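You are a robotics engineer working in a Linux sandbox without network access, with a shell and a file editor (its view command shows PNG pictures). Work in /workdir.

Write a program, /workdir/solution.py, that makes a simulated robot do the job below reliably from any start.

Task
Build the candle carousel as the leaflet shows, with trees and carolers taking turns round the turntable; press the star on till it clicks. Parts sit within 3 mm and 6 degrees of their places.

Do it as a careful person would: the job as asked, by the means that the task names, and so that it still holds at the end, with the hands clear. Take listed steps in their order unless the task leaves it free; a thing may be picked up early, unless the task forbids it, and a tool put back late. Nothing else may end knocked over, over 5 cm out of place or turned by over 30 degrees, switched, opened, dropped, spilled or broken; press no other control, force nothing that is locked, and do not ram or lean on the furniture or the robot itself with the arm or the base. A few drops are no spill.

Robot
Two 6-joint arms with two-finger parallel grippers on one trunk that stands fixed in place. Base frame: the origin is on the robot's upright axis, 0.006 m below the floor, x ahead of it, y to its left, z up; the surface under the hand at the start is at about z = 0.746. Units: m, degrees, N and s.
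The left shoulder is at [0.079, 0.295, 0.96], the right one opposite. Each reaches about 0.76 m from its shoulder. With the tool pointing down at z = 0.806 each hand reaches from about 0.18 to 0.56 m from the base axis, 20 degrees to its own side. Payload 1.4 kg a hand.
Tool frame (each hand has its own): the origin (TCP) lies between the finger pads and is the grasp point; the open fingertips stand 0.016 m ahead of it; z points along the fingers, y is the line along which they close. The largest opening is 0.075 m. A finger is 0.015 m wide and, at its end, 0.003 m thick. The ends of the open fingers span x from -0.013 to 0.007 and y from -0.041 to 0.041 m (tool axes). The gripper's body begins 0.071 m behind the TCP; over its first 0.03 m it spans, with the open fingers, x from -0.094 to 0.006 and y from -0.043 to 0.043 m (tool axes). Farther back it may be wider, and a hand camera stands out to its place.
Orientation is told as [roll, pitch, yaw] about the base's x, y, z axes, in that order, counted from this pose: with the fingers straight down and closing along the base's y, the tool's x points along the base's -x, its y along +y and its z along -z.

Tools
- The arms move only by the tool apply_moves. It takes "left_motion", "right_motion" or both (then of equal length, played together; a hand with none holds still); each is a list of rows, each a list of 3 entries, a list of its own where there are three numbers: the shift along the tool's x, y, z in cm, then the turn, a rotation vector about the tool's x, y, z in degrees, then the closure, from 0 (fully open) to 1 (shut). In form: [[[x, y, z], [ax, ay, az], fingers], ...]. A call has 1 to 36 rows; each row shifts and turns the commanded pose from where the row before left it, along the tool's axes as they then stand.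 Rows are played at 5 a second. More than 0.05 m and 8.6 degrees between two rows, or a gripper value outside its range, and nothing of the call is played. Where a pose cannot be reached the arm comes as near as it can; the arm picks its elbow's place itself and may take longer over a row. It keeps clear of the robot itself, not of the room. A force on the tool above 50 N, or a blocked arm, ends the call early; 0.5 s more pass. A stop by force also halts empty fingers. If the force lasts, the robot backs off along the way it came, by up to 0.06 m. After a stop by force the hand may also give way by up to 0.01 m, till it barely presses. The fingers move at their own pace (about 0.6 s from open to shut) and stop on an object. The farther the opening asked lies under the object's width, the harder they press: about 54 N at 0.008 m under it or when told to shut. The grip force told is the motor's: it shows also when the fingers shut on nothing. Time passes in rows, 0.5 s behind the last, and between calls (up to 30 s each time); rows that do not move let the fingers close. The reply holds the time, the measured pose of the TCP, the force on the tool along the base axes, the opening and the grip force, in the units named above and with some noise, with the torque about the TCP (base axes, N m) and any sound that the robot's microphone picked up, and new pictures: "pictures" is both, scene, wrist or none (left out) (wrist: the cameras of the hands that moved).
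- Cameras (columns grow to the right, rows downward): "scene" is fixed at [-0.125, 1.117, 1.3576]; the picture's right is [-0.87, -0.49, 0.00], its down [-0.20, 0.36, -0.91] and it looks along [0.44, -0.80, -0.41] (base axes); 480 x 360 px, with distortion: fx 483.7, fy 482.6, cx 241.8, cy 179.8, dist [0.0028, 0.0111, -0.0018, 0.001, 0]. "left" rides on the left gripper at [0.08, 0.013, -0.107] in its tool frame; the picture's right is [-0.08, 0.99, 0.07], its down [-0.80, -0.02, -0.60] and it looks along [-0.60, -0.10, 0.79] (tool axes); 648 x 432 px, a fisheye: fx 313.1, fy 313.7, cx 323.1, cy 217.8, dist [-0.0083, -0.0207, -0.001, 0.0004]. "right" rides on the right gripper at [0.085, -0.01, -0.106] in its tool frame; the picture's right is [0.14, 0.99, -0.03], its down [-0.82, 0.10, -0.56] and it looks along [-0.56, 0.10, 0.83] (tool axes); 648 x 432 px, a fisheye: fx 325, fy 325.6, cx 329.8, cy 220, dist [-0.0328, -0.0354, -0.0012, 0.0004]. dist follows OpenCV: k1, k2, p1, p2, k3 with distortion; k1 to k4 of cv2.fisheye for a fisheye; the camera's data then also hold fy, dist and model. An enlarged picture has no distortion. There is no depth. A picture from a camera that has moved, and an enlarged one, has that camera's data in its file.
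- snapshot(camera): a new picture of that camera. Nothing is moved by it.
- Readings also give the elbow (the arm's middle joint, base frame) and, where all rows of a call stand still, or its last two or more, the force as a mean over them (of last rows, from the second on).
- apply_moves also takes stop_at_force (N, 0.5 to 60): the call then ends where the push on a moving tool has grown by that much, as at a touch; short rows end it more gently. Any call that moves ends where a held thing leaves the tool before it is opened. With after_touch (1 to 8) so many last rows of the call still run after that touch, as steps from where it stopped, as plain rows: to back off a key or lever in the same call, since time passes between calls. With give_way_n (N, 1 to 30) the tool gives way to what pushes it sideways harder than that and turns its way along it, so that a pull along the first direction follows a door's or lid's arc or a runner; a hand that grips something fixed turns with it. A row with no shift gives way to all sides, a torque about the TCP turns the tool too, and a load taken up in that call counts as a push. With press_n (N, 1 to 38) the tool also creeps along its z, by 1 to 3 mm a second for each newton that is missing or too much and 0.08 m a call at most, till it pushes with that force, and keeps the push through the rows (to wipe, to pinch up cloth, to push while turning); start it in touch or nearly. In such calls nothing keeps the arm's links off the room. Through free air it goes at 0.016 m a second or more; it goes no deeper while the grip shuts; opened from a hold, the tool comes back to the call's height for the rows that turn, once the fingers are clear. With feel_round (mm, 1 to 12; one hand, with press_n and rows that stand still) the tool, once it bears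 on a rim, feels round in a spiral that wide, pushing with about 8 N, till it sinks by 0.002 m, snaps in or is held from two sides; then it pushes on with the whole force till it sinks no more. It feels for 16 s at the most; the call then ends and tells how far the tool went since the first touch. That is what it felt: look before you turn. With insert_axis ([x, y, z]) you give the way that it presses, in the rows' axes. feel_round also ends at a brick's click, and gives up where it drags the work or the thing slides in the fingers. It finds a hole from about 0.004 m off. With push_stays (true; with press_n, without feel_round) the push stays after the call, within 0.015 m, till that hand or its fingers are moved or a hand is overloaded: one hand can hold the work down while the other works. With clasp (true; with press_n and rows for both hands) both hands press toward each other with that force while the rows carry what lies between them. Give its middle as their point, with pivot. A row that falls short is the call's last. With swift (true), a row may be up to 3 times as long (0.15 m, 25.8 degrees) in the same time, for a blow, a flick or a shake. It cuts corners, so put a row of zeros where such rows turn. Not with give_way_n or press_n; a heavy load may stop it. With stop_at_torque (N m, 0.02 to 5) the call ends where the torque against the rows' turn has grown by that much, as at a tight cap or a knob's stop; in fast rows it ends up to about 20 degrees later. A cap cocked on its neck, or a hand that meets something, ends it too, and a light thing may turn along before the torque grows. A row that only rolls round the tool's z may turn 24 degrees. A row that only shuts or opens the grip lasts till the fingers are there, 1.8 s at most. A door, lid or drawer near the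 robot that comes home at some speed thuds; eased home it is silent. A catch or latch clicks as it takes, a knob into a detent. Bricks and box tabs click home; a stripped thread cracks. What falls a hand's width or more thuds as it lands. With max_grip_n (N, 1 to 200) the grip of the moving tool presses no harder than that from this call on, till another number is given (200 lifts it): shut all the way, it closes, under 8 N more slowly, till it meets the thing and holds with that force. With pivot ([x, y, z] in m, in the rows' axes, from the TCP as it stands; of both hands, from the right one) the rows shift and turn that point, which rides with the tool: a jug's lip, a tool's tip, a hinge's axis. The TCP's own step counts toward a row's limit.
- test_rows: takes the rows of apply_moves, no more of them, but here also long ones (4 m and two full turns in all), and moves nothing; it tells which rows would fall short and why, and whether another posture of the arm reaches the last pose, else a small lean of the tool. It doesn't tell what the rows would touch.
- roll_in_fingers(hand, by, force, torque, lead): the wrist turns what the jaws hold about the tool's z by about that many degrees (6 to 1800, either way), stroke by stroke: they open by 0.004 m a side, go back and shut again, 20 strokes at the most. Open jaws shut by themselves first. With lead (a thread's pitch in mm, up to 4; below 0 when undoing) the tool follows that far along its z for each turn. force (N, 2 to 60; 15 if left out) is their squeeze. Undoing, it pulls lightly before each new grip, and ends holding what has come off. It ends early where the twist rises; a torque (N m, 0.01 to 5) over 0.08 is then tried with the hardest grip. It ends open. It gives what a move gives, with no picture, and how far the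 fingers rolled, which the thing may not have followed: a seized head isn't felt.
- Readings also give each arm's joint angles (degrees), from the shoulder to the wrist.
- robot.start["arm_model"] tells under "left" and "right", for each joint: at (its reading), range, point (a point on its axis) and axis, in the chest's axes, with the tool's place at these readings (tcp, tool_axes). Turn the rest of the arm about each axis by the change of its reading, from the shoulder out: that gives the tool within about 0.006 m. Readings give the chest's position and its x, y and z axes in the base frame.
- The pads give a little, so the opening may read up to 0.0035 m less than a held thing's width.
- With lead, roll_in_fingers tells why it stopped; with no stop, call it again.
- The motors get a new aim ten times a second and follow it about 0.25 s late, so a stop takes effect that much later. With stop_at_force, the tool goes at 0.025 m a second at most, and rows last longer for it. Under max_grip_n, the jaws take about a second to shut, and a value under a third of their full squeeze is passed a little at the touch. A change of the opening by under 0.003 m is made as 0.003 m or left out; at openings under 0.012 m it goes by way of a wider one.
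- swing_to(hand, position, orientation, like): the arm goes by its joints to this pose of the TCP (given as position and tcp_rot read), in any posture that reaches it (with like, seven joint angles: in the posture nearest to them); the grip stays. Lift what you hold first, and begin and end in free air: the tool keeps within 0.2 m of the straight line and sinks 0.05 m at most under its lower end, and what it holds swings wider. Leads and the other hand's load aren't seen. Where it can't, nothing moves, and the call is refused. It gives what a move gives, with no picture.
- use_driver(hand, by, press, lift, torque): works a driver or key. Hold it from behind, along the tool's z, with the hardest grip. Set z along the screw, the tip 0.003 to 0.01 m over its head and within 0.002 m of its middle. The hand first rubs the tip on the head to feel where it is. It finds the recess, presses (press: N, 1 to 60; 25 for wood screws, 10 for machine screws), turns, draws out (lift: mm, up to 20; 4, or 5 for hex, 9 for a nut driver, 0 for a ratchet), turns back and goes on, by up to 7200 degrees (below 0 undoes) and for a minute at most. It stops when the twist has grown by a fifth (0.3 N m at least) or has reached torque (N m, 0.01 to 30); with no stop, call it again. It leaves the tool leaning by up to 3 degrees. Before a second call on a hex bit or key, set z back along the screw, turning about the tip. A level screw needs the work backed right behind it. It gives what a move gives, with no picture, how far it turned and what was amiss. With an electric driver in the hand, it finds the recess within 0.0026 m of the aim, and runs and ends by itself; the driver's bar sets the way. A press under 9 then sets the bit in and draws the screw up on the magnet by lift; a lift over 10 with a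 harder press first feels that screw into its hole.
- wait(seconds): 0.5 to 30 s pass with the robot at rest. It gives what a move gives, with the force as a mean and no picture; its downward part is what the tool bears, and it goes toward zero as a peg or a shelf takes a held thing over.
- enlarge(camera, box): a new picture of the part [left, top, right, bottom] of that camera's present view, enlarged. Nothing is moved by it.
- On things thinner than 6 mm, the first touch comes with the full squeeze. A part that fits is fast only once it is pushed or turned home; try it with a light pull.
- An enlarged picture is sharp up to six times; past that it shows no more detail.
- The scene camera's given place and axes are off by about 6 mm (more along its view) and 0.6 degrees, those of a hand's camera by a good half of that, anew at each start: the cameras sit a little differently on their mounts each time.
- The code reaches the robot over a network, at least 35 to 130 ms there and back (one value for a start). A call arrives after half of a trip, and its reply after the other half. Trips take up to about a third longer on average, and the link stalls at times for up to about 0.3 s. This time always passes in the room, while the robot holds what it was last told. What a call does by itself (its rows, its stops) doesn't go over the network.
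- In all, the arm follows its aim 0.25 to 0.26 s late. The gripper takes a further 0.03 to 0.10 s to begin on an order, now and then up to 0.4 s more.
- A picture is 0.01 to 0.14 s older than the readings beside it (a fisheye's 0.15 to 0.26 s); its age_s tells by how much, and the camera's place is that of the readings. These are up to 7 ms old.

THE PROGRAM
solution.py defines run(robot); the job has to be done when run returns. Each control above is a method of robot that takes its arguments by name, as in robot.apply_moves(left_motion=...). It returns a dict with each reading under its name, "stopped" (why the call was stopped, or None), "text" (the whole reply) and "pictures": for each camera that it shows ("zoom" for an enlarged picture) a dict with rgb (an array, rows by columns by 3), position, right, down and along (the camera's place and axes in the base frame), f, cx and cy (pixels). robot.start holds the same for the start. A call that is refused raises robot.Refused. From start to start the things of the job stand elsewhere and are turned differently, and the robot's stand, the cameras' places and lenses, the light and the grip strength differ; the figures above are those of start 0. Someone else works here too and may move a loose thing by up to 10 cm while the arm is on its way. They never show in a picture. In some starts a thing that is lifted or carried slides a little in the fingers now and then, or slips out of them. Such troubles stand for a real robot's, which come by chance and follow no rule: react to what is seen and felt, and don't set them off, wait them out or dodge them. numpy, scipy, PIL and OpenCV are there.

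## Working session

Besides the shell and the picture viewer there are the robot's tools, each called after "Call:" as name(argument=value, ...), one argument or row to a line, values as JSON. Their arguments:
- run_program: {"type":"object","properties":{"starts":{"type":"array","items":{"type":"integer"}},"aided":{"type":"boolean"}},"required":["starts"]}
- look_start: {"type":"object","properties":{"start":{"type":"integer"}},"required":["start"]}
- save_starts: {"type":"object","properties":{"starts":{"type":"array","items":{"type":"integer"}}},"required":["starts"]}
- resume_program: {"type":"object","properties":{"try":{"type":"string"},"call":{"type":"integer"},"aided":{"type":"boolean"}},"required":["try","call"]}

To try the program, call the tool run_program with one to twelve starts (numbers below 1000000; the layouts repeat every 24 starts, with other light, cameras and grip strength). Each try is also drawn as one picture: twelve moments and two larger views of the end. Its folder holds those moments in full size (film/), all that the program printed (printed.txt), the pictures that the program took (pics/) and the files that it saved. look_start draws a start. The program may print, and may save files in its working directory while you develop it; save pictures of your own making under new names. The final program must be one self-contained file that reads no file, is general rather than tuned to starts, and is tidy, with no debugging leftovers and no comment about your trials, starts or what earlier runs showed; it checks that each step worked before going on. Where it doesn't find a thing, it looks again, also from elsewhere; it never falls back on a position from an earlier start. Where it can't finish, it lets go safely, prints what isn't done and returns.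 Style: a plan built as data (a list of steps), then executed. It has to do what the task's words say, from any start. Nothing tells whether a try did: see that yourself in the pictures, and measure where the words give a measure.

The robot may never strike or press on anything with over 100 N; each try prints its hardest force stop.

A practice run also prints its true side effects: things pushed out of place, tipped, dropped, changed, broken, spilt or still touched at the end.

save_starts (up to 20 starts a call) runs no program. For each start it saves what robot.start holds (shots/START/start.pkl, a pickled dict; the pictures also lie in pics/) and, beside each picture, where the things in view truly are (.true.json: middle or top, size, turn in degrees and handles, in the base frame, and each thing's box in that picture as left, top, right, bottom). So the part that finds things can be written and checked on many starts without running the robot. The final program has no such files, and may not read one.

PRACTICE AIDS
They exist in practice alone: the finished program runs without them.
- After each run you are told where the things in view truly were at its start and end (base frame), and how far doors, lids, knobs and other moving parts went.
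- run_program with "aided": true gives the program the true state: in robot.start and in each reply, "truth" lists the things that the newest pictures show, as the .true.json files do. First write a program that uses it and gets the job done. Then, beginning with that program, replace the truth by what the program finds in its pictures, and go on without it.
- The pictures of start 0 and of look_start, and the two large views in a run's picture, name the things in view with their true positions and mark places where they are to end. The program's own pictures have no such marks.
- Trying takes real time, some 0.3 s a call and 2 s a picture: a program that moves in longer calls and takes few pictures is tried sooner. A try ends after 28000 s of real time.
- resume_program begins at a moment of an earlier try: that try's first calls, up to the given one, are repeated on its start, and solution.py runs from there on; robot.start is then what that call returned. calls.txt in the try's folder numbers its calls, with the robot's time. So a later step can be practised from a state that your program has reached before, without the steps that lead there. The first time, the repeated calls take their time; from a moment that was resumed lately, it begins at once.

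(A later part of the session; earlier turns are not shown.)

View /tmp/m.png

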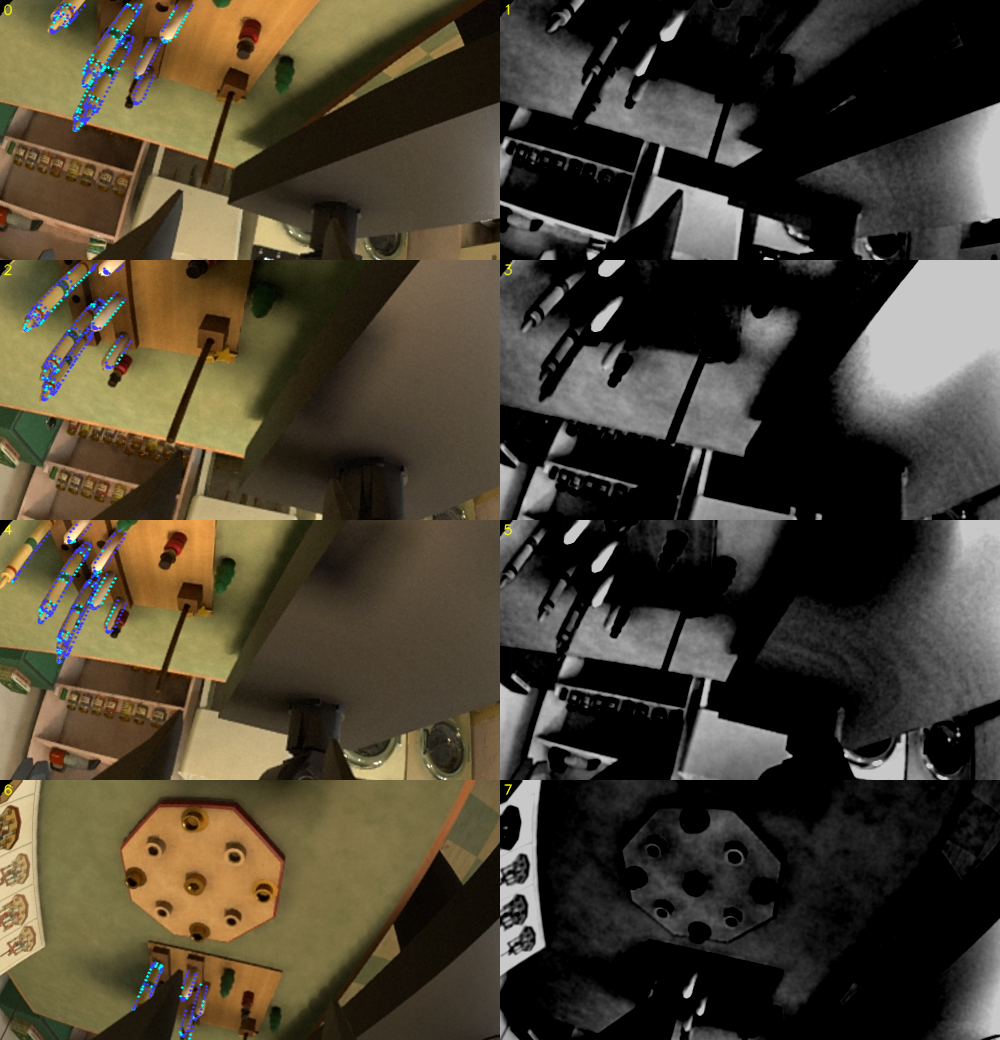

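```bash
cd /workdir && wc -l src/* && cat src/g_finding.py
```

```text
   129 src/a_geometry.py
    52 src/b_arm.py
   233 src/c_shapes.py
   145 src/d_kit.py
   334 src/e_pictures.py
   239 src/f_arms.py
   194 src/g_finding.py
   177 src/h_planning.py
   335 src/i_bench.py
   550 src/j_handling.py
    66 src/k_plan.py
  2454 total


# ---------------------------------------------------------------- finding things

FAINTLY_SEEN = 0.36
CLEARLY_SEEN, BARELY_SEEN = 0.75, 0.3


def paint_score(pictures, marks, poses, scale):
    """How well the pictures show a part's colours at each of these poses."""
    result = np.zeros(len(poses))
    for mark in marks:
        for sign, spots in ((1, mark.inside * MM * scale), (-1, mark.outside * MM * scale)):
            amount, seen = 0, 0.15 * max(len(spots), 1)
            for picture in pictures:
                side = unit(np.cross(poses[:, :3, 2], picture.camera.position - poses[:, :3, 3]))
                steps = np.stack([np.cross(side, poses[:, :3, 2]), side], 1)
                values, weights = picture.sample(mark.colour, place(poses, spots[:, :3]) + spots[:, 3:] @ steps)
                amount, seen = amount + values.sum(1), seen + weights.sum(1)
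            result += sign * amount / seen
    return result / len(marks)


def spot_base(picture, base):
    """Put the base where a picture of a roughly known camera shows it; gives the share of its edges seen."""
    x, y, z = grid(np.arange(0.25, 0.75, 0.008), np.arange(-0.35, 0.35, 0.008), base.position[2:])
    spots = np.c_[x, y, z]
    best = (0.99 * FAINTLY_SEEN, base.world)
    for k in peaks(spots, paint_score([picture], BASE.marks, pose(spots), base.scale), 0.06, 3):
        trials = []
        for yaw in np.arange(0, 90, 9) * DEG:
            base.world = pose(spots[k]) @ spun(yaw)
            fit = Fit([picture], [base], {base: leeway(base, (0.02, 0.02, 0), 0)}).seek(picture, [base], 20 * MM)
            trials.append((fit.score, base.world))
        for _, base.world in sorted(trials, key=lambda trial: -trial[0])[:3]:
            fit = Fit([picture], [base], {base: leeway(base, 12 * MM, 3 * DEG)})
            fit.settle(8 * MM, 6 * MM, 4 * MM, 3 * MM, 2 * MM, 2 * MM)
            best = max(best, (fit.support(base), base.world), key=lambda trial: trial[0])
        if best[0] > 0.55:
            break
    base.world = best[1]
    return best[0]


@lru_cache(None)
def resting_poses(kind, lean):
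    """The poses of a part that rests on a level top at this lean, with the middle of its first mark over the origin."""
    spins = np.arange(0, kind.period, 90 * DEG if kind is STAR else 7.5 * DEG) if kind in (STAR, CROSS) else [0]
    yaw, spin = grid(np.arange(0, 360 if lean else 1, 15) * DEG, spins)
    poses = spun(yaw) @ pitched(lean) @ spun(spin)
    key = place(poses, kind.marks[0].inside[:, :3]).mean(1) * MM
    lowest = place(poses, Body(kind, kind.solids).corners)[..., 2].min(1)
    return shifted(poses, -np.c_[key[:, :2], lowest]), key[0, 2] - lowest[0]


def likely_poses(pictures, kind, lean, spots, scale, count):
    """A few poses for each of the places whose colours are most like those of a part."""
    rests, height = resting_poses(kind, lean)
    front, best = kind.marks[0].inside[0, 3] * MM * np.cos(lean), []
    for colour in [kind.marks[0].colour] + ["yellow"] * bool(lean and kind is PILLAR):
        amount, seen = np.sum([p.sample(colour, spots + height * scale * UP
                                        + front * unit((p.camera.position - spots) * [1, 1, 0])) for p in pictures], 0)
        share = amount / (seen + 0.6)
        best += list(np.argsort(-share)[:min(15000 // len(rests), (share > 0.15).sum())])
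    poses = (pose(spots[best])[:, None] @ rests).reshape(-1, 4, 4)
    scores = paint_score(pictures, kind.marks, poses, scale)
    middles, found = place(poses, kind.solids[0].middle[None])[:, 0], []
    for k in peaks(middles, np.where(scores > 0.15, scores, -np.inf), 0.025 if lean else 0.014, count):
        near = np.flatnonzero((norm(middles - middles[k]) < 0.025) & (scores > scores[k] - 0.2))
        apart = 0.3 if kind is TURNTABLE else 0.7
        found += list(poses[near[peaks(poses[near, :3, 2], scores[near], apart, 4)] if lean else [k]])
    return found


def share_in_sight(picture, body, others=()):
    corners = place(body.world, body.corners[::1 + len(body.corners) // 40] * body.scale)
    return picture.shows(corners, [other for other in others if other is not body]).mean()


class Sighting:
    """A resting part fitted to pictures whose cameras may each be a little off. Its merit is about 1 if it is real."""

    def __init__(self, pictures, body, others=(), reach=7 * MM):
        pictures = [p for p in pictures if p.grain(body.position) < 1.9 * MM and share_in_sight(p, body, others) > 0.3]
        upright = lean_of(body.world) < 8 * DEG and body.kind is not TURNTABLE
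        angles = np.array([1, 1, 10 * (len(body.solids) > 1)] if upright else [5, 5, 10]) * DEG
        loose = {body: leeway(body, (8 * MM, 8 * MM, 3 * MM), angles, body.middle)}
        loose.update({picture.camera: leeway(picture.camera, 0.2 * reach, reach / 1.5) for picture in pictures})
        mounts = [picture.camera.local for picture in pictures]
        fit = Fit(pictures, [body], loose, others)
        for picture in pictures:
            fit.seek(picture, [body], reach)
        fit.settle(0.55 * reach, 0.4 * reach).try_spins(body).settle(3 * MM, 2 * MM, 1.5 * MM)
        colour = paint_score(pictures, body.kind.marks, body.world[None], body.scale)[0]
        counts = [len(trace.points) for trace in fit.traces]
        edges = [t.picture.edge_score(t.pixels, t.normals, 0) @ rarity(t.normals) for t in fit.traces]
        self.merit = np.dot(edges, counts) / (sum(counts) + 8) / body.kind.contrast * np.sqrt(ramp(colour, 0, 0.7))
        if body.kind in (SPINDLE, CANDLE) and not upright:
            self.merit *= 0.8
        self.body, self.mounts = body, {picture: picture.camera.local for picture in pictures}
        for picture, mount in zip(pictures, mounts):
            picture.camera.local = mount

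    def is_beyond_doubt(self):
        return self.merit > CLEARLY_SEEN + 0.25 / len(self.mounts) + 0.2 * lies(self.body.world)

    def adopt(self):
        for picture, mount in self.mounts.items():
            picture.camera.local = mount
        return self.body


def find_rack(pictures, spots, scale):
    poses = (pose(spots[::11])[:, None] @ spun(np.arange(-36, 37, 4) * DEG)).reshape(-1, 4, 4)
    scores = paint_score(pictures, RACK.marks, poses, scale)
    guesses = poses[peaks(place(poses, [(0.1, 0.1, 0), (-0.1, -0.1, 0)]).reshape(-1, 6), scores, 0.02, 5)]
    best = max((Sighting(pictures, Body(RACK, RACK.solids, scale, guess), reach=16 * MM) for guess in guesses),
               key=lambda each: each.merit)
    return [best.adopt()] if best.merit > 1.5 * BARELY_SEEN else []


def overlap(body, other):
    """Whether two bodies reach well into each other."""
    small, large = sorted((body, other), key=lambda each: np.ptp(each.corners, axis=0).max())
    core = small.middle + np.outer((-10 * MM, 0, 10 * MM), small.world[:3, 2])
    return large.distance(core, np.ones(3)).min() < 3 * MM


def standing(kind):
    """Like lying and propped, this gives leans of a part, each with a height over the level top."""
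    return [(0.0, 0.0)]


def lying(kind):
    return [(kind.fallen, 0.0)] * bool(kind.fallen)


def propped(kind):
    return itertools.product(np.unique(np.abs(kind.fallen + np.radians([-11, 0, 11]))), np.array([0, 12, 25]) * MM)


def find_parts(pictures, wanted, known, hints, spots, scale, phantoms=(), effort=0):
    """Look for the wanted kinds of parts over these spots; gives their sightings.

    hints are the parts as they were last known, and phantoms those that a close look did not bear out.
    """
    def consider(body, others, credit=1.0):
        tried.append(Sighting(pictures, body, known + others))
        tried[-1].merit *= credit * 0.7 ** sum(overlap(body, other) for other in phantoms if other.kind is body.kind)

    def is_open(sighting):
        return sighting.body.kind in wanted and not any(overlap(sighting.body, part) for part in parts)

    def take(least):
        for sighting in sorted(tried, key=lambda each: -each.merit):
            if sighting.merit > least and is_open(sighting):
                wanted.remove(sighting.body.kind)
                parts.append(sighting.adopt())
                found.append(sighting)
        for picture in pictures:
            picture.blank([part for part in parts if not (hints and part.kind in (BASE, TURNTABLE))])

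    def search(groups, attitudes):
        for kind in dict.fromkeys(wanted):
            for group, attitude in itertools.product(groups, attitudes):
                count = wanted.count(kind) + (2 + effort) * (group is pictures)
                guesses = np.reshape([guess for lean, rise in attitude(kind) for guess
                                      in likely_poses(group, kind, lean, spots + rise * UP, scale, count)], (-1, 4, 4))
                ends, scores = place(guesses, [0 * UP, 0.04 * UP]), paint_score(group, kind.marks, guesses, scale)
                for guess in guesses[peaks(ends.reshape(-1, 6), scores, 0.019, 4 * count)]:
                    consider(Body(kind, kind.solids, scale, guess), parts)
            take(CLEARLY_SEEN)

    def turn_round(kind):
        """Try other ways of lying at the place of the best sighting so far."""
        rest = [each for each in tried if each.body.kind is kind and is_open(each)]
        for best in sorted(rest, key=lambda each: each.merit)[-1:]:
            for frame in resting_poses(kind, kind.fallen)[0][::4 if kind is STAR else 2]:
                body = Body(kind, kind.solids, scale, shifted(frame, np.median(spots, 0)))
                body.world = shifted(body.world, (best.body.middle - body.middle) * [1, 1, 0])
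                consider(body, parts)

    wanted, parts, tried, found = list(wanted), [body for body in known if body.kind is not RACK], [], []
    take(CLEARLY_SEEN)
    for hint in hints:
        consider(hint, hints, credit=1.35)
    take(CLEARLY_SEEN)
    search([pictures], [standing])
    search([pictures], [standing, lying] + [propped] * bool(effort))
    search([[picture] for picture in pictures[-6:]], [standing, lying])
    for missing in dict.fromkeys(kind for kind in wanted if kind.fallen):
        turn_round(missing)
    take(BARELY_SEEN)
    return found
```

```bash
cd /workdir && cat src/i_bench.py
```

```text
# ---------------------------------------------------------------- getting to know the bench

ROUND_THE_BASE = [box((125, 900), (-900, 900), (0, 170), spun(angle)) for angle in np.arange(4) * 90 * DEG]
FAN_SWEEP = [Turned([(0, 2), (90, 2), (90, 16.5), (0, 16.5)])]
LEAFLET = [Block([(x, y, z) for y in (-340, 340) for x, z in ((135, 0), (600, 0), (190, 300), (600, 300))])]


class Bench:
    """The arms and all that is known about the things on the table."""

    def __init__(self, robot):
        self.arms = [Arm(robot, hand) for hand in HANDS]
        self.calibrated, self.table, self.scale, self.zone = False, TABLE_HEIGHT, 1.0, pose()
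        self.base = Body(BASE, BASE.solids, local=pose((0.48, 0, self.table)))
        self.things, self.lost, self.seated, self.boards = [], [], {}, np.zeros((0, 3))
        self.keep_out = [Body(None, [box((0, 1000), (-800, 800), (700, 915))])]

    def other(self, arm):
        return self.arms[arm is self.arms[0]]

    def built(self):
        """The base and what has been put on it."""
        return [thing for thing in self.things if self.base in thing.chain()]

    def loose(self):
        return [thing for thing in self.things if thing.parent is None and thing.kind in KIT]

    def space(self, arm, without=(), alone=False, also=()):
        bodies = [thing for thing in self.things if thing not in without and thing is not arm.held] + list(also)
        bodies += [Body(None, FAN_SWEEP, self.scale, fan.world) for fan in bodies if fan.kind is FAN and fan.parent]
        return Space(arm, self.table, bodies + self.keep_out + [SHELF] + ([] if alone else [self.other(arm).bulk()]))

    def picture(self, arm, points=None):
        picture, other = arm.picture(points), self.other(arm)
        picture.screens += [other.bulk(), gripper(other.tool, other.opening)]
        return picture

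    def spots(self, spacing):
        """Places on the table where parts may be."""
        x, y = grid(np.arange(-0.3, 0.12, spacing), np.arange(-0.55, 0.55, spacing))
        return place(self.zone, np.c_[x, y, 0 * x])

    def travel(self, arm, goal):
        if arm.held is None and arm.opening > arm.asked_opening + 4 * MM:
            arm.set_fingers(arm.asked_opening)
        stations, narrow = self.space(arm).route(goal, max(arm.opening, arm.asked_opening), arm.load())
        arm.drift = np.zeros(6)
        arm.follow(stations, np.where(narrow, 0.09, 0.22 if arm.held is None else 0.16))

    def travel_with_priority(self, arm, goals):
        """Go to the first of these postures; the other arm makes way for all of them. Tells whether it had to."""
        other = self.other(arm)
        if Space(arm, 0, [other.bulk()]).gaps(*arm.balls(goals, WIDEST, load=arm.load())).min() > 25 * MM:
            with suppress(NoWay):
                self.travel(arm, goals[0])
                return False
        rests = other.rests()
        gaps = Space(other, 0, arm.sweep(goals)).gaps(*other.balls(rests, WIDEST), 2 * WIDE_BERTH)
        self.travel(other, rests[gaps.round(3).argmax()])
        self.travel(arm, goals[0])
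        return True

    def stand_by(self, arm, opening=WIDEST):
        if travel_time(arm.rests(), arm.joints).min() > 0.1:
            self.travel(arm, arm.rests()[0])
        if arm.held is None and arm.asked_opening != opening:
            arm.set_fingers(opening)

    def take_view(self, arm, targets, distances, rate, also=()):
        """Take an arm to the view of a target that is rated best."""
        joints = self.space(arm, also=also).viewpoints(targets, distances)
        merits = np.array([rate(arm.outlook(Frame(tool)), posture)
                           for posture, tool in zip(joints, tool_pose(arm.hand, joints))])
        for k in peaks(joints, merits - 0.15 * travel_time(joints, arm.joints), 0.3, 6):
            with suppress(NoWay):
                self.travel(arm, joints[k])
                return arm.set_fingers(WIDEST) if arm.asked_opening < WIDEST else None
        raise NoWay(f"the {arm.hand} arm has no place to look from")

    def view_from_elsewhere(self, arm, target, earlier):
        """Take the arm to a view of the target in a posture that differs from the earlier ones."""
        def rate(outlook, posture):
            way = outlook.camera.position - target
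            novelty = min([2.2] + [travel_time(posture, before) for before in earlier])
            return novelty + 4 * outlook.shows(around, [blocker]).mean() + 5 * min(unit(way)[2], 0.7) - 4 * norm(way)

        blocker, around = self.other(arm).bulk(), target + np.r_[ring_of(6, 0.07), [0 * UP]]
        self.take_view(arm, target, np.arange(0.2, 0.5, 0.04), rate)

    def find_mount(self, arm):
        """Find where the camera sits by the look of the fingers."""
        picture = arm.picture(place(arm.tool.world, np.array([(0, -45, 35), (0, 45, 35), (6, 0, -50)]) * MM))
        fingers = Body(None, picture.screens[0].solids[:4], parent=arm.tool)
        picture.screens = []
        fit = Fit([picture], [fingers], {picture.camera: leeway(picture.camera, 3.5 * MM, 0.3 * DEG)})
        fit.seek(picture, [fingers], 9 * MM).settle(4 * MM, 3 * MM, 2 * MM, 1 * MM, 0.5 * MM)
        if fit.support(fingers) > 0.3:
            arm.mount = picture.camera.local
        return fit.support(fingers)

    def sight_base(self, arm, reach):
        """The base's pose in the camera's frame, as if of nominal size, or None."""
        base = Body(BASE, BASE.solids, self.scale, self.base.world)
        picture = arm.picture(base.point(ring_of(8, 125) + 15 * UP))
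        fit = Fit([picture], [base], {base: leeway(base, 10 * MM, 3 * DEG)}, [self.other(arm).bulk()])
        fit.seek(picture, [base], reach).settle(6 * MM, 4 * MM, 3 * MM, 2 * MM, MM, MM)
        if fit.support(base) > 0.45:
            seen = inverse(picture.camera.world) @ base.world
            return arm, arm.motors - arm.play_taken, pose(seen[:3, 3] / self.scale, seen[:3, :3])
        return None

    def calibrate(self, sightings, mounts):
        """Find the joints' errors, the kit's size and the base's place that explain the sightings."""
        def adopt(values):
            for arm, mount, own in zip(self.arms, mounts, values[5:].reshape(2, -1)):
                arm.errors = USUAL_ERRORS + own[:8] * ERROR_SPREAD
                arm.mount = nudged(pose(), own[8:] * np.repeat([0.6 * MM, 0.35 * DEG], 3)) @ mount
            self.scale = self.base.scale = 1 + 0.05 * values[4]
            self.table = TABLE_HEIGHT + 0.012 * values[2]
            self.base.world = pose((*values[:2], self.table)) @ spun(10 * values[3])

        def misfit(values):
            adopt(values)
            twists = []
            for arm, motors, seen in sightings:
                camera = tool_pose(arm.hand, motors + arm.slack(motors)) @ arm.mount
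                base = camera @ pose(seen[:3, 3] * self.scale, seen[:3, :3])
                twists += [(base[:3, 3] - self.base.position) / MM, base[:2, 2] / (0.25 * DEG),
                           [wrap(yaw_of(base) - 10 * values[3], BASE.period) / (0.25 * DEG)]]
            return np.concatenate(twists + [values])

        guess = np.r_[self.base.position[:2], 0, yaw_of(self.base.world) / 10, np.zeros(29)]
        result = least_squares(misfit, guess, method="lm", max_nfev=4 * 34)
        adopt(result.x)
        for arm in self.arms:
            arm.refresh()
        return result.fun

    def get_bearings(self):
        """Find the base, and learn from views of it where the hands and their cameras truly are."""
        for arm in self.arms:
            self.stand_by(arm, 0.03)
        for arm in self.arms:
            self.find_mount(arm)
        mounts, sightings = [arm.mount for arm in self.arms], []
        for arm in self.arms[::-1]:
            self.stand_by(self.other(arm))
            postures, count = [], 0
            while count < 5:
                if len(postures) > 10:
                    raise Trouble("the base was not found")
                if postures:
                    aside = np.array([0.03, 0.13 * (-1) ** len(postures), 0]) * (count < 3)
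                    self.view_from_elsewhere(arm, self.base.position + aside, postures)
                postures.append(arm.joints)
                if not count and spot_base(arm.picture(), self.base) < FAINTLY_SEEN:
                    continue
                sighting = self.sight_base(arm, 30 * MM)
                if sighting:
                    count += 1
                    sightings.append(sighting)
                    self.calibrate(sightings, mounts)
                if count > 2:
                    self.zone = pose(self.base.position) @ spun(wrap(yaw_of(self.base.world), BASE.period))
                    self.keep_out = [Body(None, solids, local=self.zone) for solids in (LEAFLET, ROUND_THE_BASE)]
                    self.things = [self.base]
        self.base.world, self.calibrated = self.zone, True

    def find_base_again(self):
        """Find the base anew; what is on it goes with it."""
        base, postures = self.base, []
        for arm in self.arms * 2:
            probe = Body(BASE, BASE.solids, self.scale, pose((*base.position[:2], self.table)))
            self.stand_by(self.other(arm))
            self.view_from_elsewhere(arm, probe.position, postures)
            postures.append(arm.joints)
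            if spot_base(self.picture(arm), probe) >= FAINTLY_SEEN:
                yaw = yaw_of(base.world) + wrap(yaw_of(probe.world) - yaw_of(base.world), BASE.period)
                base.world = pose((*probe.position[:2], self.table)) @ spun(yaw)
                picture = self.picture(arm, base.point(octagon(110)))
                loose = {base: leeway(base, (8 * MM, 8 * MM, 0), (0, 0, 3 * DEG)),
                         arm.tool: leeway(arm.tool, MM, 0.3 * DEG)}
                fit = Fit([picture], [base], loose, self.things).seek(picture, [base], 15 * MM)
                if fit.settle(6 * MM, 4 * MM, 3 * MM, 2 * MM, MM).support(base) > 0.45:
                    return
        raise Trouble("the base was not found")

    def look_over(self, points, pictures, part=None):
        """Add the picture that adds most to what the earlier ones show of these points; gives the arm that took it."""
        def quality(picture):
            ways = picture.camera.position - points
            steepness = ramp(unit(ways)[:, 2], 0.3, 0.6) * (1 - 0.5 * ramp(unit(ways)[:, 2], 0.9, 1))
            seen = picture.shows(points, blockers) * (0.4 + 0.6 * picture.covers(points, 30))
            return seen * ramp(norm(ways), 0.6, 0.25) * steepness, unit(ways)

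        def rate(outlook, _):
            worth, ways = quality(outlook)
            for before, old_ways in earlier:
                worth = worth * (1 - before * ramp(norm(ways - old_ways), 0.7, 0))
            return 8 * np.average(worth, weights=need * near)

        blockers = [thing for thing in self.things if thing.kind is not RACK and thing is not part]
        earlier = [quality(picture) for picture in pictures]
        need = np.prod([np.ones(len(points))] + [1 - 0.7 * worth for worth, _ in earlier], 0)
        close = np.exp(-(cdist(points, points) / 0.2) ** 2)
        near = close[np.argmax(close @ need)]
        target, around = np.average(points, 0, need * near), np.r_[[0 * UP], ring_of(5, 0.06), ring_of(6, 0.13)]
        for arm in sorted(self.arms, key=lambda each: norm(SHOULDER[each.hand] - target)):
            if self.other(arm).bulk().distance(target + 0.15 * UP[None], np.ones(1)) < 0.15:
                self.stand_by(self.other(arm))
            with suppress(NoWay):
                self.take_view(arm, target + around, (0.25, 0.3, 0.35, 0.42), rate)
                pictures.append(self.picture(arm))
                return arm
        raise NoWay("there is no place to look from")

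    def look_closer(self, part, pictures):
        return self.look_over(place(part.world, part.skeleton()[:8]) + 8 * MM * UP, pictures, part)

    def fit_closely(self, arm, part, reach):
        """Fit a part to an enlarged picture, from several headings if need be; gives the share of its edges seen."""
        close = self.picture(arm, (part.hull()[:, None] + ring_of(4, reach / 2)).reshape(-1, 3))
        upright = lean_of(part.world) < 8 * DEG and part.kind not in (TURNTABLE, CROSS, FAN)
        angles = np.array([0.7, 0.7, 5 * bool(part.kind.period)] if upright else [7, 7, 7]) * DEG
        shifts, start, middle, trials = reach * np.array([0.4, 0.4, 0.27]), part.world, part.middle, []
        for yaw in (0, -14, 14, -28, 28) if lies(start) or part.kind is STAR else (0,):
            part.world = pose(middle) @ spun(yaw * DEG) @ pose(-middle) @ start
            fit = Fit([close], [part], {part: leeway(part, shifts, angles, middle)}, self.things)
            fit.seek(close, [part], reach).settle(3 * MM, 2.5 * MM, 2 * MM, 1.5 * MM, MM, 0.7 * MM)
            support = sum(t.support() @ rarity(t.normals) * ramp(len(t.points), 0, 50) for t in fit.traces)
            trials.append((support, part.world))
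            if support > 0.7:
                break
        support, part.world = max(trials, key=lambda trial: trial[0])
        note("  close", part.kind.name, twist_between(start, part.world) / UNITS, [t[0] for t in trials])
        return support

    def stands_scrutiny(self, part, pictures, leniency):
        """Look closely at a part that the pictures show faintly; tells whether an enlarged picture bears it out."""
        arm = self.look_closer(part, pictures)
        merit, middle = Sighting(pictures, part, self.things).merit, part.middle
        support = self.fit_closely(arm, part, 18 * MM)
        part.world = shifted(part.world, (middle - part.middle) / 2)
        note(" " * bool(support + 0.3 * merit > 0.47 + 0.75 * part.kind.contrast) + "scrutiny", part.kind.name, part.middle / MM, lean_of(part.world) / DEG, "merit", merit, support, "spare", support + 0.3 * merit - 0.47 - 0.75 * part.kind.contrast)
        return merit > 0.2 and support + 0.3 * merit > 0.47 + 0.75 * part.kind.contrast - leniency

    def missing(self):
        kinds = [thing.kind for thing in self.things]
        return [kind for kind, count in KIT.items() for _ in range(count - kinds.count(kind))]

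    def still_lost(self):
        """The parts, as they were last known, that have not been found again."""
        return [part for part in self.lost
                if part.kind in self.missing() and not any(overlap(part, other) for other in self.loose())]

    def survey(self):
        """Pictures of all places where parts may be, and points that stand for these places."""
        x, y, z = grid(np.arange(-0.24, 0.07, 0.06), np.arange(-0.45, 0.46, 0.06), (0.02, 0.09))
        pictures, points = [], place(self.zone, np.c_[x, y, z])
        open_to_view = points[:, 0] > SHELF.hull()[:, 0].max() - 0.02
        for side in [y > 0.1] * 5 + [np.abs(y) < 0.1] * 2 * bool(self.lost) + [y < -0.1] * 3:
            self.look_over(points[side & open_to_view], pictures)
        return pictures, points[open_to_view]

    def take_stock(self):
        """Look the table over, again and again, for the parts that are not built in."""
        def likely(places, effort):
            """At every other try, just the places near where missing parts were last known to be."""
            if not self.lost or effort % 2 == 0:
                return places
            apart = cdist(places[:, :2], [part.middle[:2] for part in self.lost]).min(1)
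            return places[apart < apart.min() + 0.09 + 0.02 * effort]

        self.lost = self.still_lost() + self.loose()
        self.keep_out += self.lost
        self.things = [thing for thing in self.things if thing not in self.lost]
        pictures, points = self.survey()
        spots, phantoms = self.spots(3 * MM), []
        radii = norm(self.base.own(spots))
        spots[:, 2] += np.select([(radii < 0.047) & bool(self.seated), radii < 0.1], [36 * self.scale, 17], 4) * MM
        for effort in range(6):
            for _ in range(2 * bool(effort)):
                self.look_over(likely(points, effort), pictures)
            if not any(thing.kind is RACK for thing in self.things):
                self.things += find_rack(pictures, self.spots(3 * MM), self.scale)
            sightings = find_parts(pictures, self.missing(), self.things, self.lost, likely(spots, effort), self.scale,
                                   phantoms, effort)
            self.things += [sighting.body for sighting in sightings]
            note("stock", len(pictures), [(s.body.kind.name, round(s.merit, 2)) for s in sightings if not s.is_beyond_doubt()], [k.name for k in self.missing()])
            for part in (sighting.body for sighting in sightings if not sighting.is_beyond_doubt()):
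                self.things.remove(part)
                (self.things if self.stands_scrutiny(part, pictures, 0.03 * effort) else phantoms).append(part)
            self.lost = self.still_lost()
            if not self.missing():
                break
        self.keep_out[1:] = self.lost
        spots = self.spots(8 * MM)
        amount, seen = np.sum([picture.sample("warm", spots) for picture in pictures], 0)
        self.boards = spots[(amount > 0.75 * seen) & (norm(spots - self.base.position) > 0.125)]

    def find_nearby(self, part, picture):
        """Find a loose part in a picture, near where it was taken to be."""
        steps, others = np.arange(-36, 37, 3) * MM, [thing for thing in self.things if thing is not part]
        spots = np.c_[tuple(grid(part.middle[0] + steps, part.middle[1] + steps, [part.hull()[:, 2].min()]))]
        sightings = find_parts([picture], [part.kind], others, [], spots, self.scale)
        note("NEARBY", part.kind.name, [(s.merit, twist_between(part.world, s.body.world) / UNITS) for s in sightings])
        if not sightings or sightings[0].merit < 2 * BARELY_SEEN:
            raise Trouble(f"the {part.kind.name} is not where it was")
        part.world = sightings[0].body.world

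    def look_at(self, arm, part):
        """Learn from close by where the hand is among the things, and just how a part lies."""
        whole = self.picture(arm)
        near = [thing for thing in self.things if norm(thing.middle - part.middle) < 0.25
                and share_in_sight(whole, thing, self.things) > 0.2]
        if part not in near:
            raise Trouble(f"the {part.kind.name} is out of sight")
        loose = {thing: leeway(thing, 1.5 * MM, 0) for thing in near if thing.parent is None and thing.kind is not RACK}
        fit = Fit([whole], near, {arm.tool: leeway(arm.tool, 4 * MM, 0.6 * DEG), **loose}, self.things)
        before = arm.tool.world  # dev
        fit.seek(whole, near, 14 * MM).settle(4 * MM, 3 * MM, 2 * MM, 1.5 * MM)
        note("  near", twist_between(before, arm.tool.world) / UNITS, [(t.kind.name[:3], fit.support(t), paint_score([whole], t.kind.marks, t.world[None], t.scale)[0]) for t in near if share_in_sight(whole, t, self.things) > 0.7 and (fit.support(t) < t.kind.contrast or paint_score([whole], t.kind.marks, t.world[None], t.scale)[0] < .15)])
        arm.trust_tool()
        for thing in [thing for thing in near if thing in self.loose() and fit.misses(thing)]:
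            self.find_nearby(thing, whole)
        before, least = part.world, 0.3 + 0.4 * part.kind.contrast
        if self.fit_closely(arm, part, 7 * MM) < least:
            part.world = before
            if part in self.loose():
                self.find_nearby(part, whole)
            if self.fit_closely(arm, part, 12 * MM) < least:
                part.world = before
                raise Trouble(f"the {part.kind.name} is not where it was")
```

```bash
cd /workdir && cat src/j_handling.py | head -300
```

```text
# ---------------------------------------------------------------- handling the parts

HOVER = 22
AWKWARD = 6.0


@dataclass(eq=False)
class Seat:
    """Where a part belongs: at a place (mm) on another one.

    gates: the heights (mm) over it at which the part meets a hole or pin; period: the turn between the ways round
    that are right; lean: by how much the part may lean there.
    """
    kind: Kind
    on: Kind
    at: np.ndarray
    gates: tuple
    period: float = 0.0
    lean: float = 6 * DEG


@dataclass
class Move:
    """A way to take a part to a goal, with what it was planned for; grip is the tool's pose in the part's frame."""
    cost: float = np.inf
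    arm: Arm = None
    part: Body = None
    grips: Grips = None
    goal: np.ndarray = None
    rise: float = 0.0
    spacing: float = 0.0
    grip: np.ndarray = None


def cheapest(moves):
    return min(moves, key=lambda move: move.cost, default=Move())


def turned_like(frame, other, period):
    """The frame, spun by whole periods (by any angle if the period is 0) to be as like the other as it can."""
    spin = yaw_of(inverse(frame) @ other)
    return frame @ spun(spin - wrap(spin, period) if period else spin)


def levelling(part):
    """The spin that makes the y axis of a lying part level."""
    return spun(wrap(np.arctan2(part.world[2, 1], part.world[2, 0]), np.pi) * lies(part.world))


def play_of(part):
    """The leeway of a part in its seat."""
    shift, lean = {TURNTABLE: (0.4, 1), SPINDLE: (0.6, 0.5), FAN: (0.8, 2), CROSS: (0.7, 0.4)}.get(part.kind, (0.5, 1))
    spin = 0 if not part.kind.period else 0.7 if part.kind is CROSS else 4
    return leeway(part, shift * MM, np.array([lean, lean, spin]) * DEG)


class Builder(Bench):
    """Picks up parts and puts them in their seats."""

    def __init__(self, robot):
        super().__init__(robot)
        self.tried = []

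    def bearer(self, seat):
        return next(thing for thing in self.built() if thing.kind is seat.on)

    def pose_of(self, seat):
        return pose(self.bearer(seat).point(seat.at), self.base.world[:3, :3])

    def plan_move(self, arm, part, grips, goal, rise=35 * MM, spacing=360 * DEG, near=None):
        """The best way for an arm to take a part to a pose, or to one spun from it by a multiple of spacing."""
        space, alike, level = self.space(arm, [part], alone=True), spins_apart(spacing), levelling(part)
        there = grips.costs_at(space, goal @ level, rise)[:, alike]
        costs, tools = grips.costs + there.min(2), part.world @ level @ grips.tools
        costs = costs + grips.costs_at(space, part.world @ level, 40 * MM, np.isfinite(costs))
        for hand, tool in self.tried[:None if near is None else -1]:
            costs += 3 * (hand == arm.hand) * ramp(np.abs((tools - tool) * [1, 1, 1, 15]).max((-1, -2)), 0.7, 0)
        if near is not None:
            costs += 1.5 * np.minimum(np.abs((tools - near)[..., :3, :3]).max((-1, -2)), 0.6)
        style, spin = np.unravel_index(costs.argmin(), costs.shape)
        goal = goal @ spun(SPINS[alike[spin, there[style, spin].argmin()]] - SPINS[spin])
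        return Move(costs[style, spin], arm, part, grips, goal, rise, spacing, level @ grips.tools[style, spin])

    def approach(self, move):
        """Bring the open hand round a part, looking on the way; gives the move as it is then."""
        def room(depths):
            """How far the fingers stay from the other things, at these depths behind the grip."""
            balls = finger_balls(round(opening / MM))
            others = Space(arm, 0, [thing for thing in self.things if thing is not part])
            return others.gaps(place(tool @ pose(np.outer(depths, -UP)), balls[:, :3]), balls[:, 3]).min()

        arm, part = move.arm, move.part
        opening, stand_off = move.grips.width + FINGER_ROOM, move.grips.hold.stand_off
        self.tried.append((arm.hand, part.world @ move.grip))
        for _ in range(3):
            tool = part.world @ move.grip
            arm.asked_opening = np.clip(opening + 2 * room([stand_off]) - 12 * MM, opening, WIDEST)
            self.travel_with_priority(arm, arm.solve(np.array([tool @ pose(-stand_off * UP), tool]))[0])
            self.look_at(arm, part)
            move = self.plan_move(arm, part, move.grips, move.goal, move.rise, move.spacing, near=tool)
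            if move.cost == np.inf:
                raise Trouble(f"there is no room to grip the {part.kind.name}")
            change = twist_between(tool, part.world @ move.grip)
            if norm(change[:2]) < 18 * MM and norm(change[3:]) < 20 * DEG:
                break
        else:
            raise Trouble(f"no grip on the {part.kind.name} stays good")
        tool = part.world @ move.grip
        arm.asked_opening = opening + np.clip(room(np.arange(0, 50, 8) * MM) - 5 * MM, -3 * MM, 12 * MM)
        self.advance(move)
        return move

    def advance(self, move):
        """Take the hand straight to its grip. If the fingertips land early, a lying part is that much nearer."""
        arm, part, stand_off = move.arm, move.part, move.grips.hold.stand_off
        nearer = unit(place(arm.tool.world, arm.mount[:3, 3]) - part.middle)
        for depth, tolerance in ((0.65 * stand_off, 1.5 * MM), (14 * MM, 1.5 * MM), (0, MM)):
            station = part.world @ move.grip @ pose(-depth * UP)
            arm.glide(station)
            first = twist_between(arm.tool.world, station)  # dev
            if lies(part.world) and not depth:
                shift = np.clip(arm.tool.position[2] - station[2, 3] - 1.5 * MM, 0, 8 * MM) * nearer
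                part.world, station = shifted(part.world, shift), shifted(station, shift)
            arm.home_in(station, tolerance=tolerance, tries=2)
            note(" approach", first / UNITS, twist_between(arm.tool.world, station) / UNITS, "open", arm.opening / MM)
            if arm.miss(station, (0, 0, 0)) > 5 * MM:
                arm.glide(part.world @ move.grip @ pose(-stand_off * UP))
                raise Trouble(f"the hand did not get to the {part.kind.name}")

    def close_on(self, move):
        """Grip the part; if it is lying, the fingertips rest lightly on the top under it meanwhile."""
        arm, part, hold, width = move.arm, move.part, move.grips.hold, move.grips.width
        was = arm.tool.world  # dev
        arm.set_fingers(max(width - 12 * MM, 0), TOUCH * lies(part.world))
        note(" closed", arm.opening / MM, "of", width / MM, twist_between(was, arm.tool.world) / UNITS, arm.force)
        if not -7.5 * MM < arm.opening - width < 5 * MM or arm.opening < 1.5 * MM:
            self.let_go(arm, width)
            raise Trouble(f"the fingers missed the {part.kind.name}")
        part.ride_on(arm.tool)
        core = part.local @ pose(hold.heights[0] * MM * self.scale * UP) @ pitched(90 * DEG * hold.endwise)
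        arm.held, axis = part, core[:3, 2]
        held_at = place(core, UP * (axis @ -core[:3, 3]))
        squared = pose(held_at * [1, 0, 1], turn_onto(axis, unit(axis * [1, 0, 1])))
        part.local = arm.grasp = squared @ pose(-held_at) @ part.local

    def let_go(self, arm, width, stand_off=Hold.stand_off):
        """Open the fingers a little and draw them back."""
        if arm.held:
            arm.held.ride_on(None)
            arm.held = None
        arm.set_fingers(width + FINGER_ROOM)
        arm.glide(arm.tool.world @ pose(-stand_off * UP), 0.08)

    def tool_for(self, arm, goal):
        return goal @ inverse(arm.held.local)

    def pick_up(self, move):
        move = self.approach(move)
        self.close_on(move)
        move.arm.glide(shifted(move.arm.tool.world, 42 * MM * UP), 0.07)
        return move

    def watch(self, worker, poses):
        """Have the other hand's camera look from aside at the held part's coming poses; tells whether it can."""
        def rate(outlook, _):
            way, own = outlook.camera.position - middle, place(tools[0], worker.mount[:3, 3]) - middle
            crossing = abs(np.cross(unit(way * [1, 1, 0]), unit(own * [1, 1, 0]))[2])
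            seen = np.split(outlook.shows(np.concatenate(groups), blockers), np.cumsum([len(g) for g in groups[:-1]]))
            foot, whole, base = (each.mean() for each in seen)
            sight = 4 * (foot + whole) * (0.4 + 0.6 * crossing) + 3 * base
            return sight - 4 * norm(way) - 2 * abs(unit(way)[2] - 0.55)

        part, tools = worker.held, self.tool_for(worker, poses)
        middle = (2 * poses[:, :3, 3].mean(0) + self.base.position) / 3 + 15 * MM * UP
        groups = [place(poses, ring_of(5, 0.009)).reshape(-1, 3), place(poses, part.skeleton()[:16]).reshape(-1, 3),
                  self.base.point(np.r_[SOCKETS, CUPS, octagon(100)] + 33 * UP)]
        postures = worker.solve(np.r_[tools, tools[-1:] @ pose(-Hold.stand_off * UP)])[0]
        blockers = [thing for thing in self.things if thing.kind in KIT and thing is not part]
        blockers.append(worker.bulk(postures[0]))
        with suppress(NoWay):
            self.take_view(self.other(worker), middle, (0.21, 0.27, 0.34), rate, worker.sweep(postures))
            return True
        return False

    def sight_build(self, arms, focus):
        """Pictures from these hands of the build round some points; the hands' places are learnt from them."""
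        for seat, part in self.seated.items():
            ideal = turned_like(self.pose_of(seat), part.world, 0)
            part.world = nudged(part.world, 0.3 * twist_between(part.world, ideal) * (part.kind is not STAR))
        built, pictures = self.built(), []
        marks = np.concatenate([place(thing.world, thing.skeleton()) for thing in built])
        for arm in arms:
            seen = marks[arm.outlook(arm.tool).shows(marks, [self.other(arm).bulk()])]
            if len(seen) > 20:
                nearest = seen[np.argsort(norm(seen - focus.mean(0)))[:max(70, len(marks) // 2)]]
                pictures.append(self.picture(arm, np.r_[focus, nearest]))
        before = [arm.tool.world for arm in self.arms]  # dev
        loose = {picture.camera.parent: leeway(picture.camera.parent, 3 * MM, 0.7 * DEG) for picture in pictures}
        loose.update({thing: play_of(thing) for thing in built[1:]})
        fit = Fit(pictures, built, loose, self.things)
        for picture in pictures:
            fit.seek(picture, built, 14 * MM)
        fit.settle(4 * MM, 3 * MM, 2 * MM, 1.2 * MM, 0.8 * MM)
        note("  build", len(pictures), fit.support(*built), [twist_between(b, a.tool.world) / UNITS for a, b in zip(self.arms, before)])
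        if pictures and fit.support(*built) < 0.35:
            fit.undo()
            raise Trouble("the base is not where it was")
        for arm in arms:
            arm.trust_tool()
        return fit

    def sight_load(self, arm):
        """See how the held part sits in the fingers and over the build."""
        part, trials = arm.held, []
        wobble, axis = (3 * DEG, heading(0.0)) if part.kind is STAR else (0.7 * DEG, UP)
        pictures = self.sight_build([arm, self.other(arm)], part.hull()).pictures
        if not any(picture.camera.parent is arm.tool for picture in pictures):
            pictures.insert(0, self.picture(arm, part.hull()))
        was = part.local  # dev
        slips = itertools.product((0, -8, 8, -17, 17, -28, 28), (0, -8, 8, -16, 16) if part.kind.period else (0,))
        pivot = part.kind.holds[0].heights[0] * MM * UP
        for (swing, spin), reach in [((0, 0), 6 * MM)] + [(slip, 16 * MM) for slip in sorted(slips, key=norm)[:25]]:
            part.local = pitched(swing * DEG) @ arm.grasp @ pose(pivot, turn(spin * DEG * axis)) @ pose(-pivot)
            twists = leeway(part, (reach / 3, 0.6 * MM, reach / 3), (wobble, 4.4 * reach, wobble),
                            arm.tool.position, arm.tool.world[:3, :3])
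            if part.kind.period:
                twists = np.c_[twists, leeway(part, 0, (0, 0, 4 * DEG))]
            fit = Fit(pictures, [part], {part: twists}, self.things)
            for picture in pictures:
                fit.seek(picture, [part], reach)
            fit.settle(4 * MM, 3 * MM, 2 * MM, 1.4 * MM, MM, 0.7 * MM)
            trials.append((fit.support(part) - 0.05 * bool(trials), part.local))
            if trials[-1][0] > 0.45 + 0.4 * part.kind.contrast:
                break
        support, part.local = max(trials, key=lambda trial: trial[0])
        note("  load", [t[0] for t in trials], twist_between(was, part.local) / UNITS)
        if support < 0.65 * part.kind.contrast:
            part.local = arm.grasp
            raise Trouble(f"the {part.kind.name} is not seen in the fingers")
        if norm(place(part.local, part.corners) - place(arm.grasp, part.corners)).max() > 5 * MM:
            arm.grasp = part.local

    def key_points(self, part):
        """Points of a held part, in the tool's frame, that have to be in the right place."""
        radius = {CROSS: 50, BASE: 40, STAR: 0}.get(part.kind, 12 * bool(part.kind.period))
        return place(part.local, np.r_[ring_of(4, radius), [30 * UP]] * MM)

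    def bring(self, arm, goal, tolerance=MM, tries=3, speed=0.05):
        """Take the held part straight to a pose."""
        arm.glide(self.tool_for(arm, goal), speed)
        first = twist_between(arm.held.world, goal)  # dev
        arm.home_in(self.tool_for(arm, goal), self.key_points(arm.held), tolerance, tries)
        note(" bring", first / UNITS, twist_between(arm.held.world, goal) / UNITS, arm.force)

    def line_up(self, arm, goal):
        """Bring the held part to the pose that goal() gives, and look till it is seen there."""
        for _ in range(4):
            self.bring(arm, goal())
            self.sight_load(arm)
            note(" lined up", twist_between(arm.held.world, goal()) / UNITS)
            if arm.miss(self.tool_for(arm, goal()), self.key_points(arm.held)) < 1.6 * MM:
                return

    def pass_gate(self, arm, over, gate, stop):
        """Lower the held part through a hole's mouth to the height stop, circling more widely at each try."""
        for radius in (0, 1.5 * MM, 2.5 * MM, 2.5 * MM, 3.5 * MM):
            self.line_up(arm, lambda: over(gate + 5))
            heights = np.r_[np.linspace(gate + 2, gate - 3, 13 if radius else 2), np.linspace(gate - 5, stop, 4)]
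            wrist = forward(arm.hand, arm.joints)[3, :3, 3] - arm.held.position
            aside = radius * heading(1.25 * np.arange(len(heights))) + 2.5 * MM * unit(wrist) * [1, 1, 0]
            poses = shifted(np.array([over(height) for height in heights]), aside * (heights > gate - 5)[:, None])
            arm.follow([arm.solve(self.tool_for(arm, poses))[0]], [0.018 if radius else 0.025])
            self.sight_load(arm)
            note(" home", radius / MM, twist_between(arm.held.world, over(max(stop, 0))) / UNITS)
            off = arm.held.position - over(gate)[:3, 3]
            if off[2] < -2.2 * MM - min(norm(off[:2]), 2.5 * MM):
                return
            self.bring(arm, over(gate + 10), tries=0)
        self.bring(arm, shifted(arm.held.world, 15 * MM * UP), tries=0)
        raise Trouble(f"the {arm.held.kind.name} did not go in")

    def insert(self, move, seat):
        """Carry the held part over its seat, line it up by sight, and lower it till it is home."""
        def over(height):
            return pose(self.pose_of(seat)[:3, 3] + height * MM * self.scale * UP, move.goal[:3, :3])

        arm = move.arm
        poses = np.array([over(seat.gates[0] + HOVER), over(seat.gates[-1])])
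        watched = self.watch(arm, poses)
        self.sight_build([self.other(arm)] * watched, poses[:, :3, 3])
        if self.travel_with_priority(arm, arm.solve(self.tool_for(arm, poses))[0]) or not watched:
            self.watch(arm, poses)
        self.sight_load(arm)
        for gate, stop in zip(seat.gates, [*np.add(seat.gates[1:], 15), -2]):
            self.pass_gate(arm, over, gate, stop)
        self.let_go(arm, move.grips.width)

    def is_seen_seated(self, seat, part):
```

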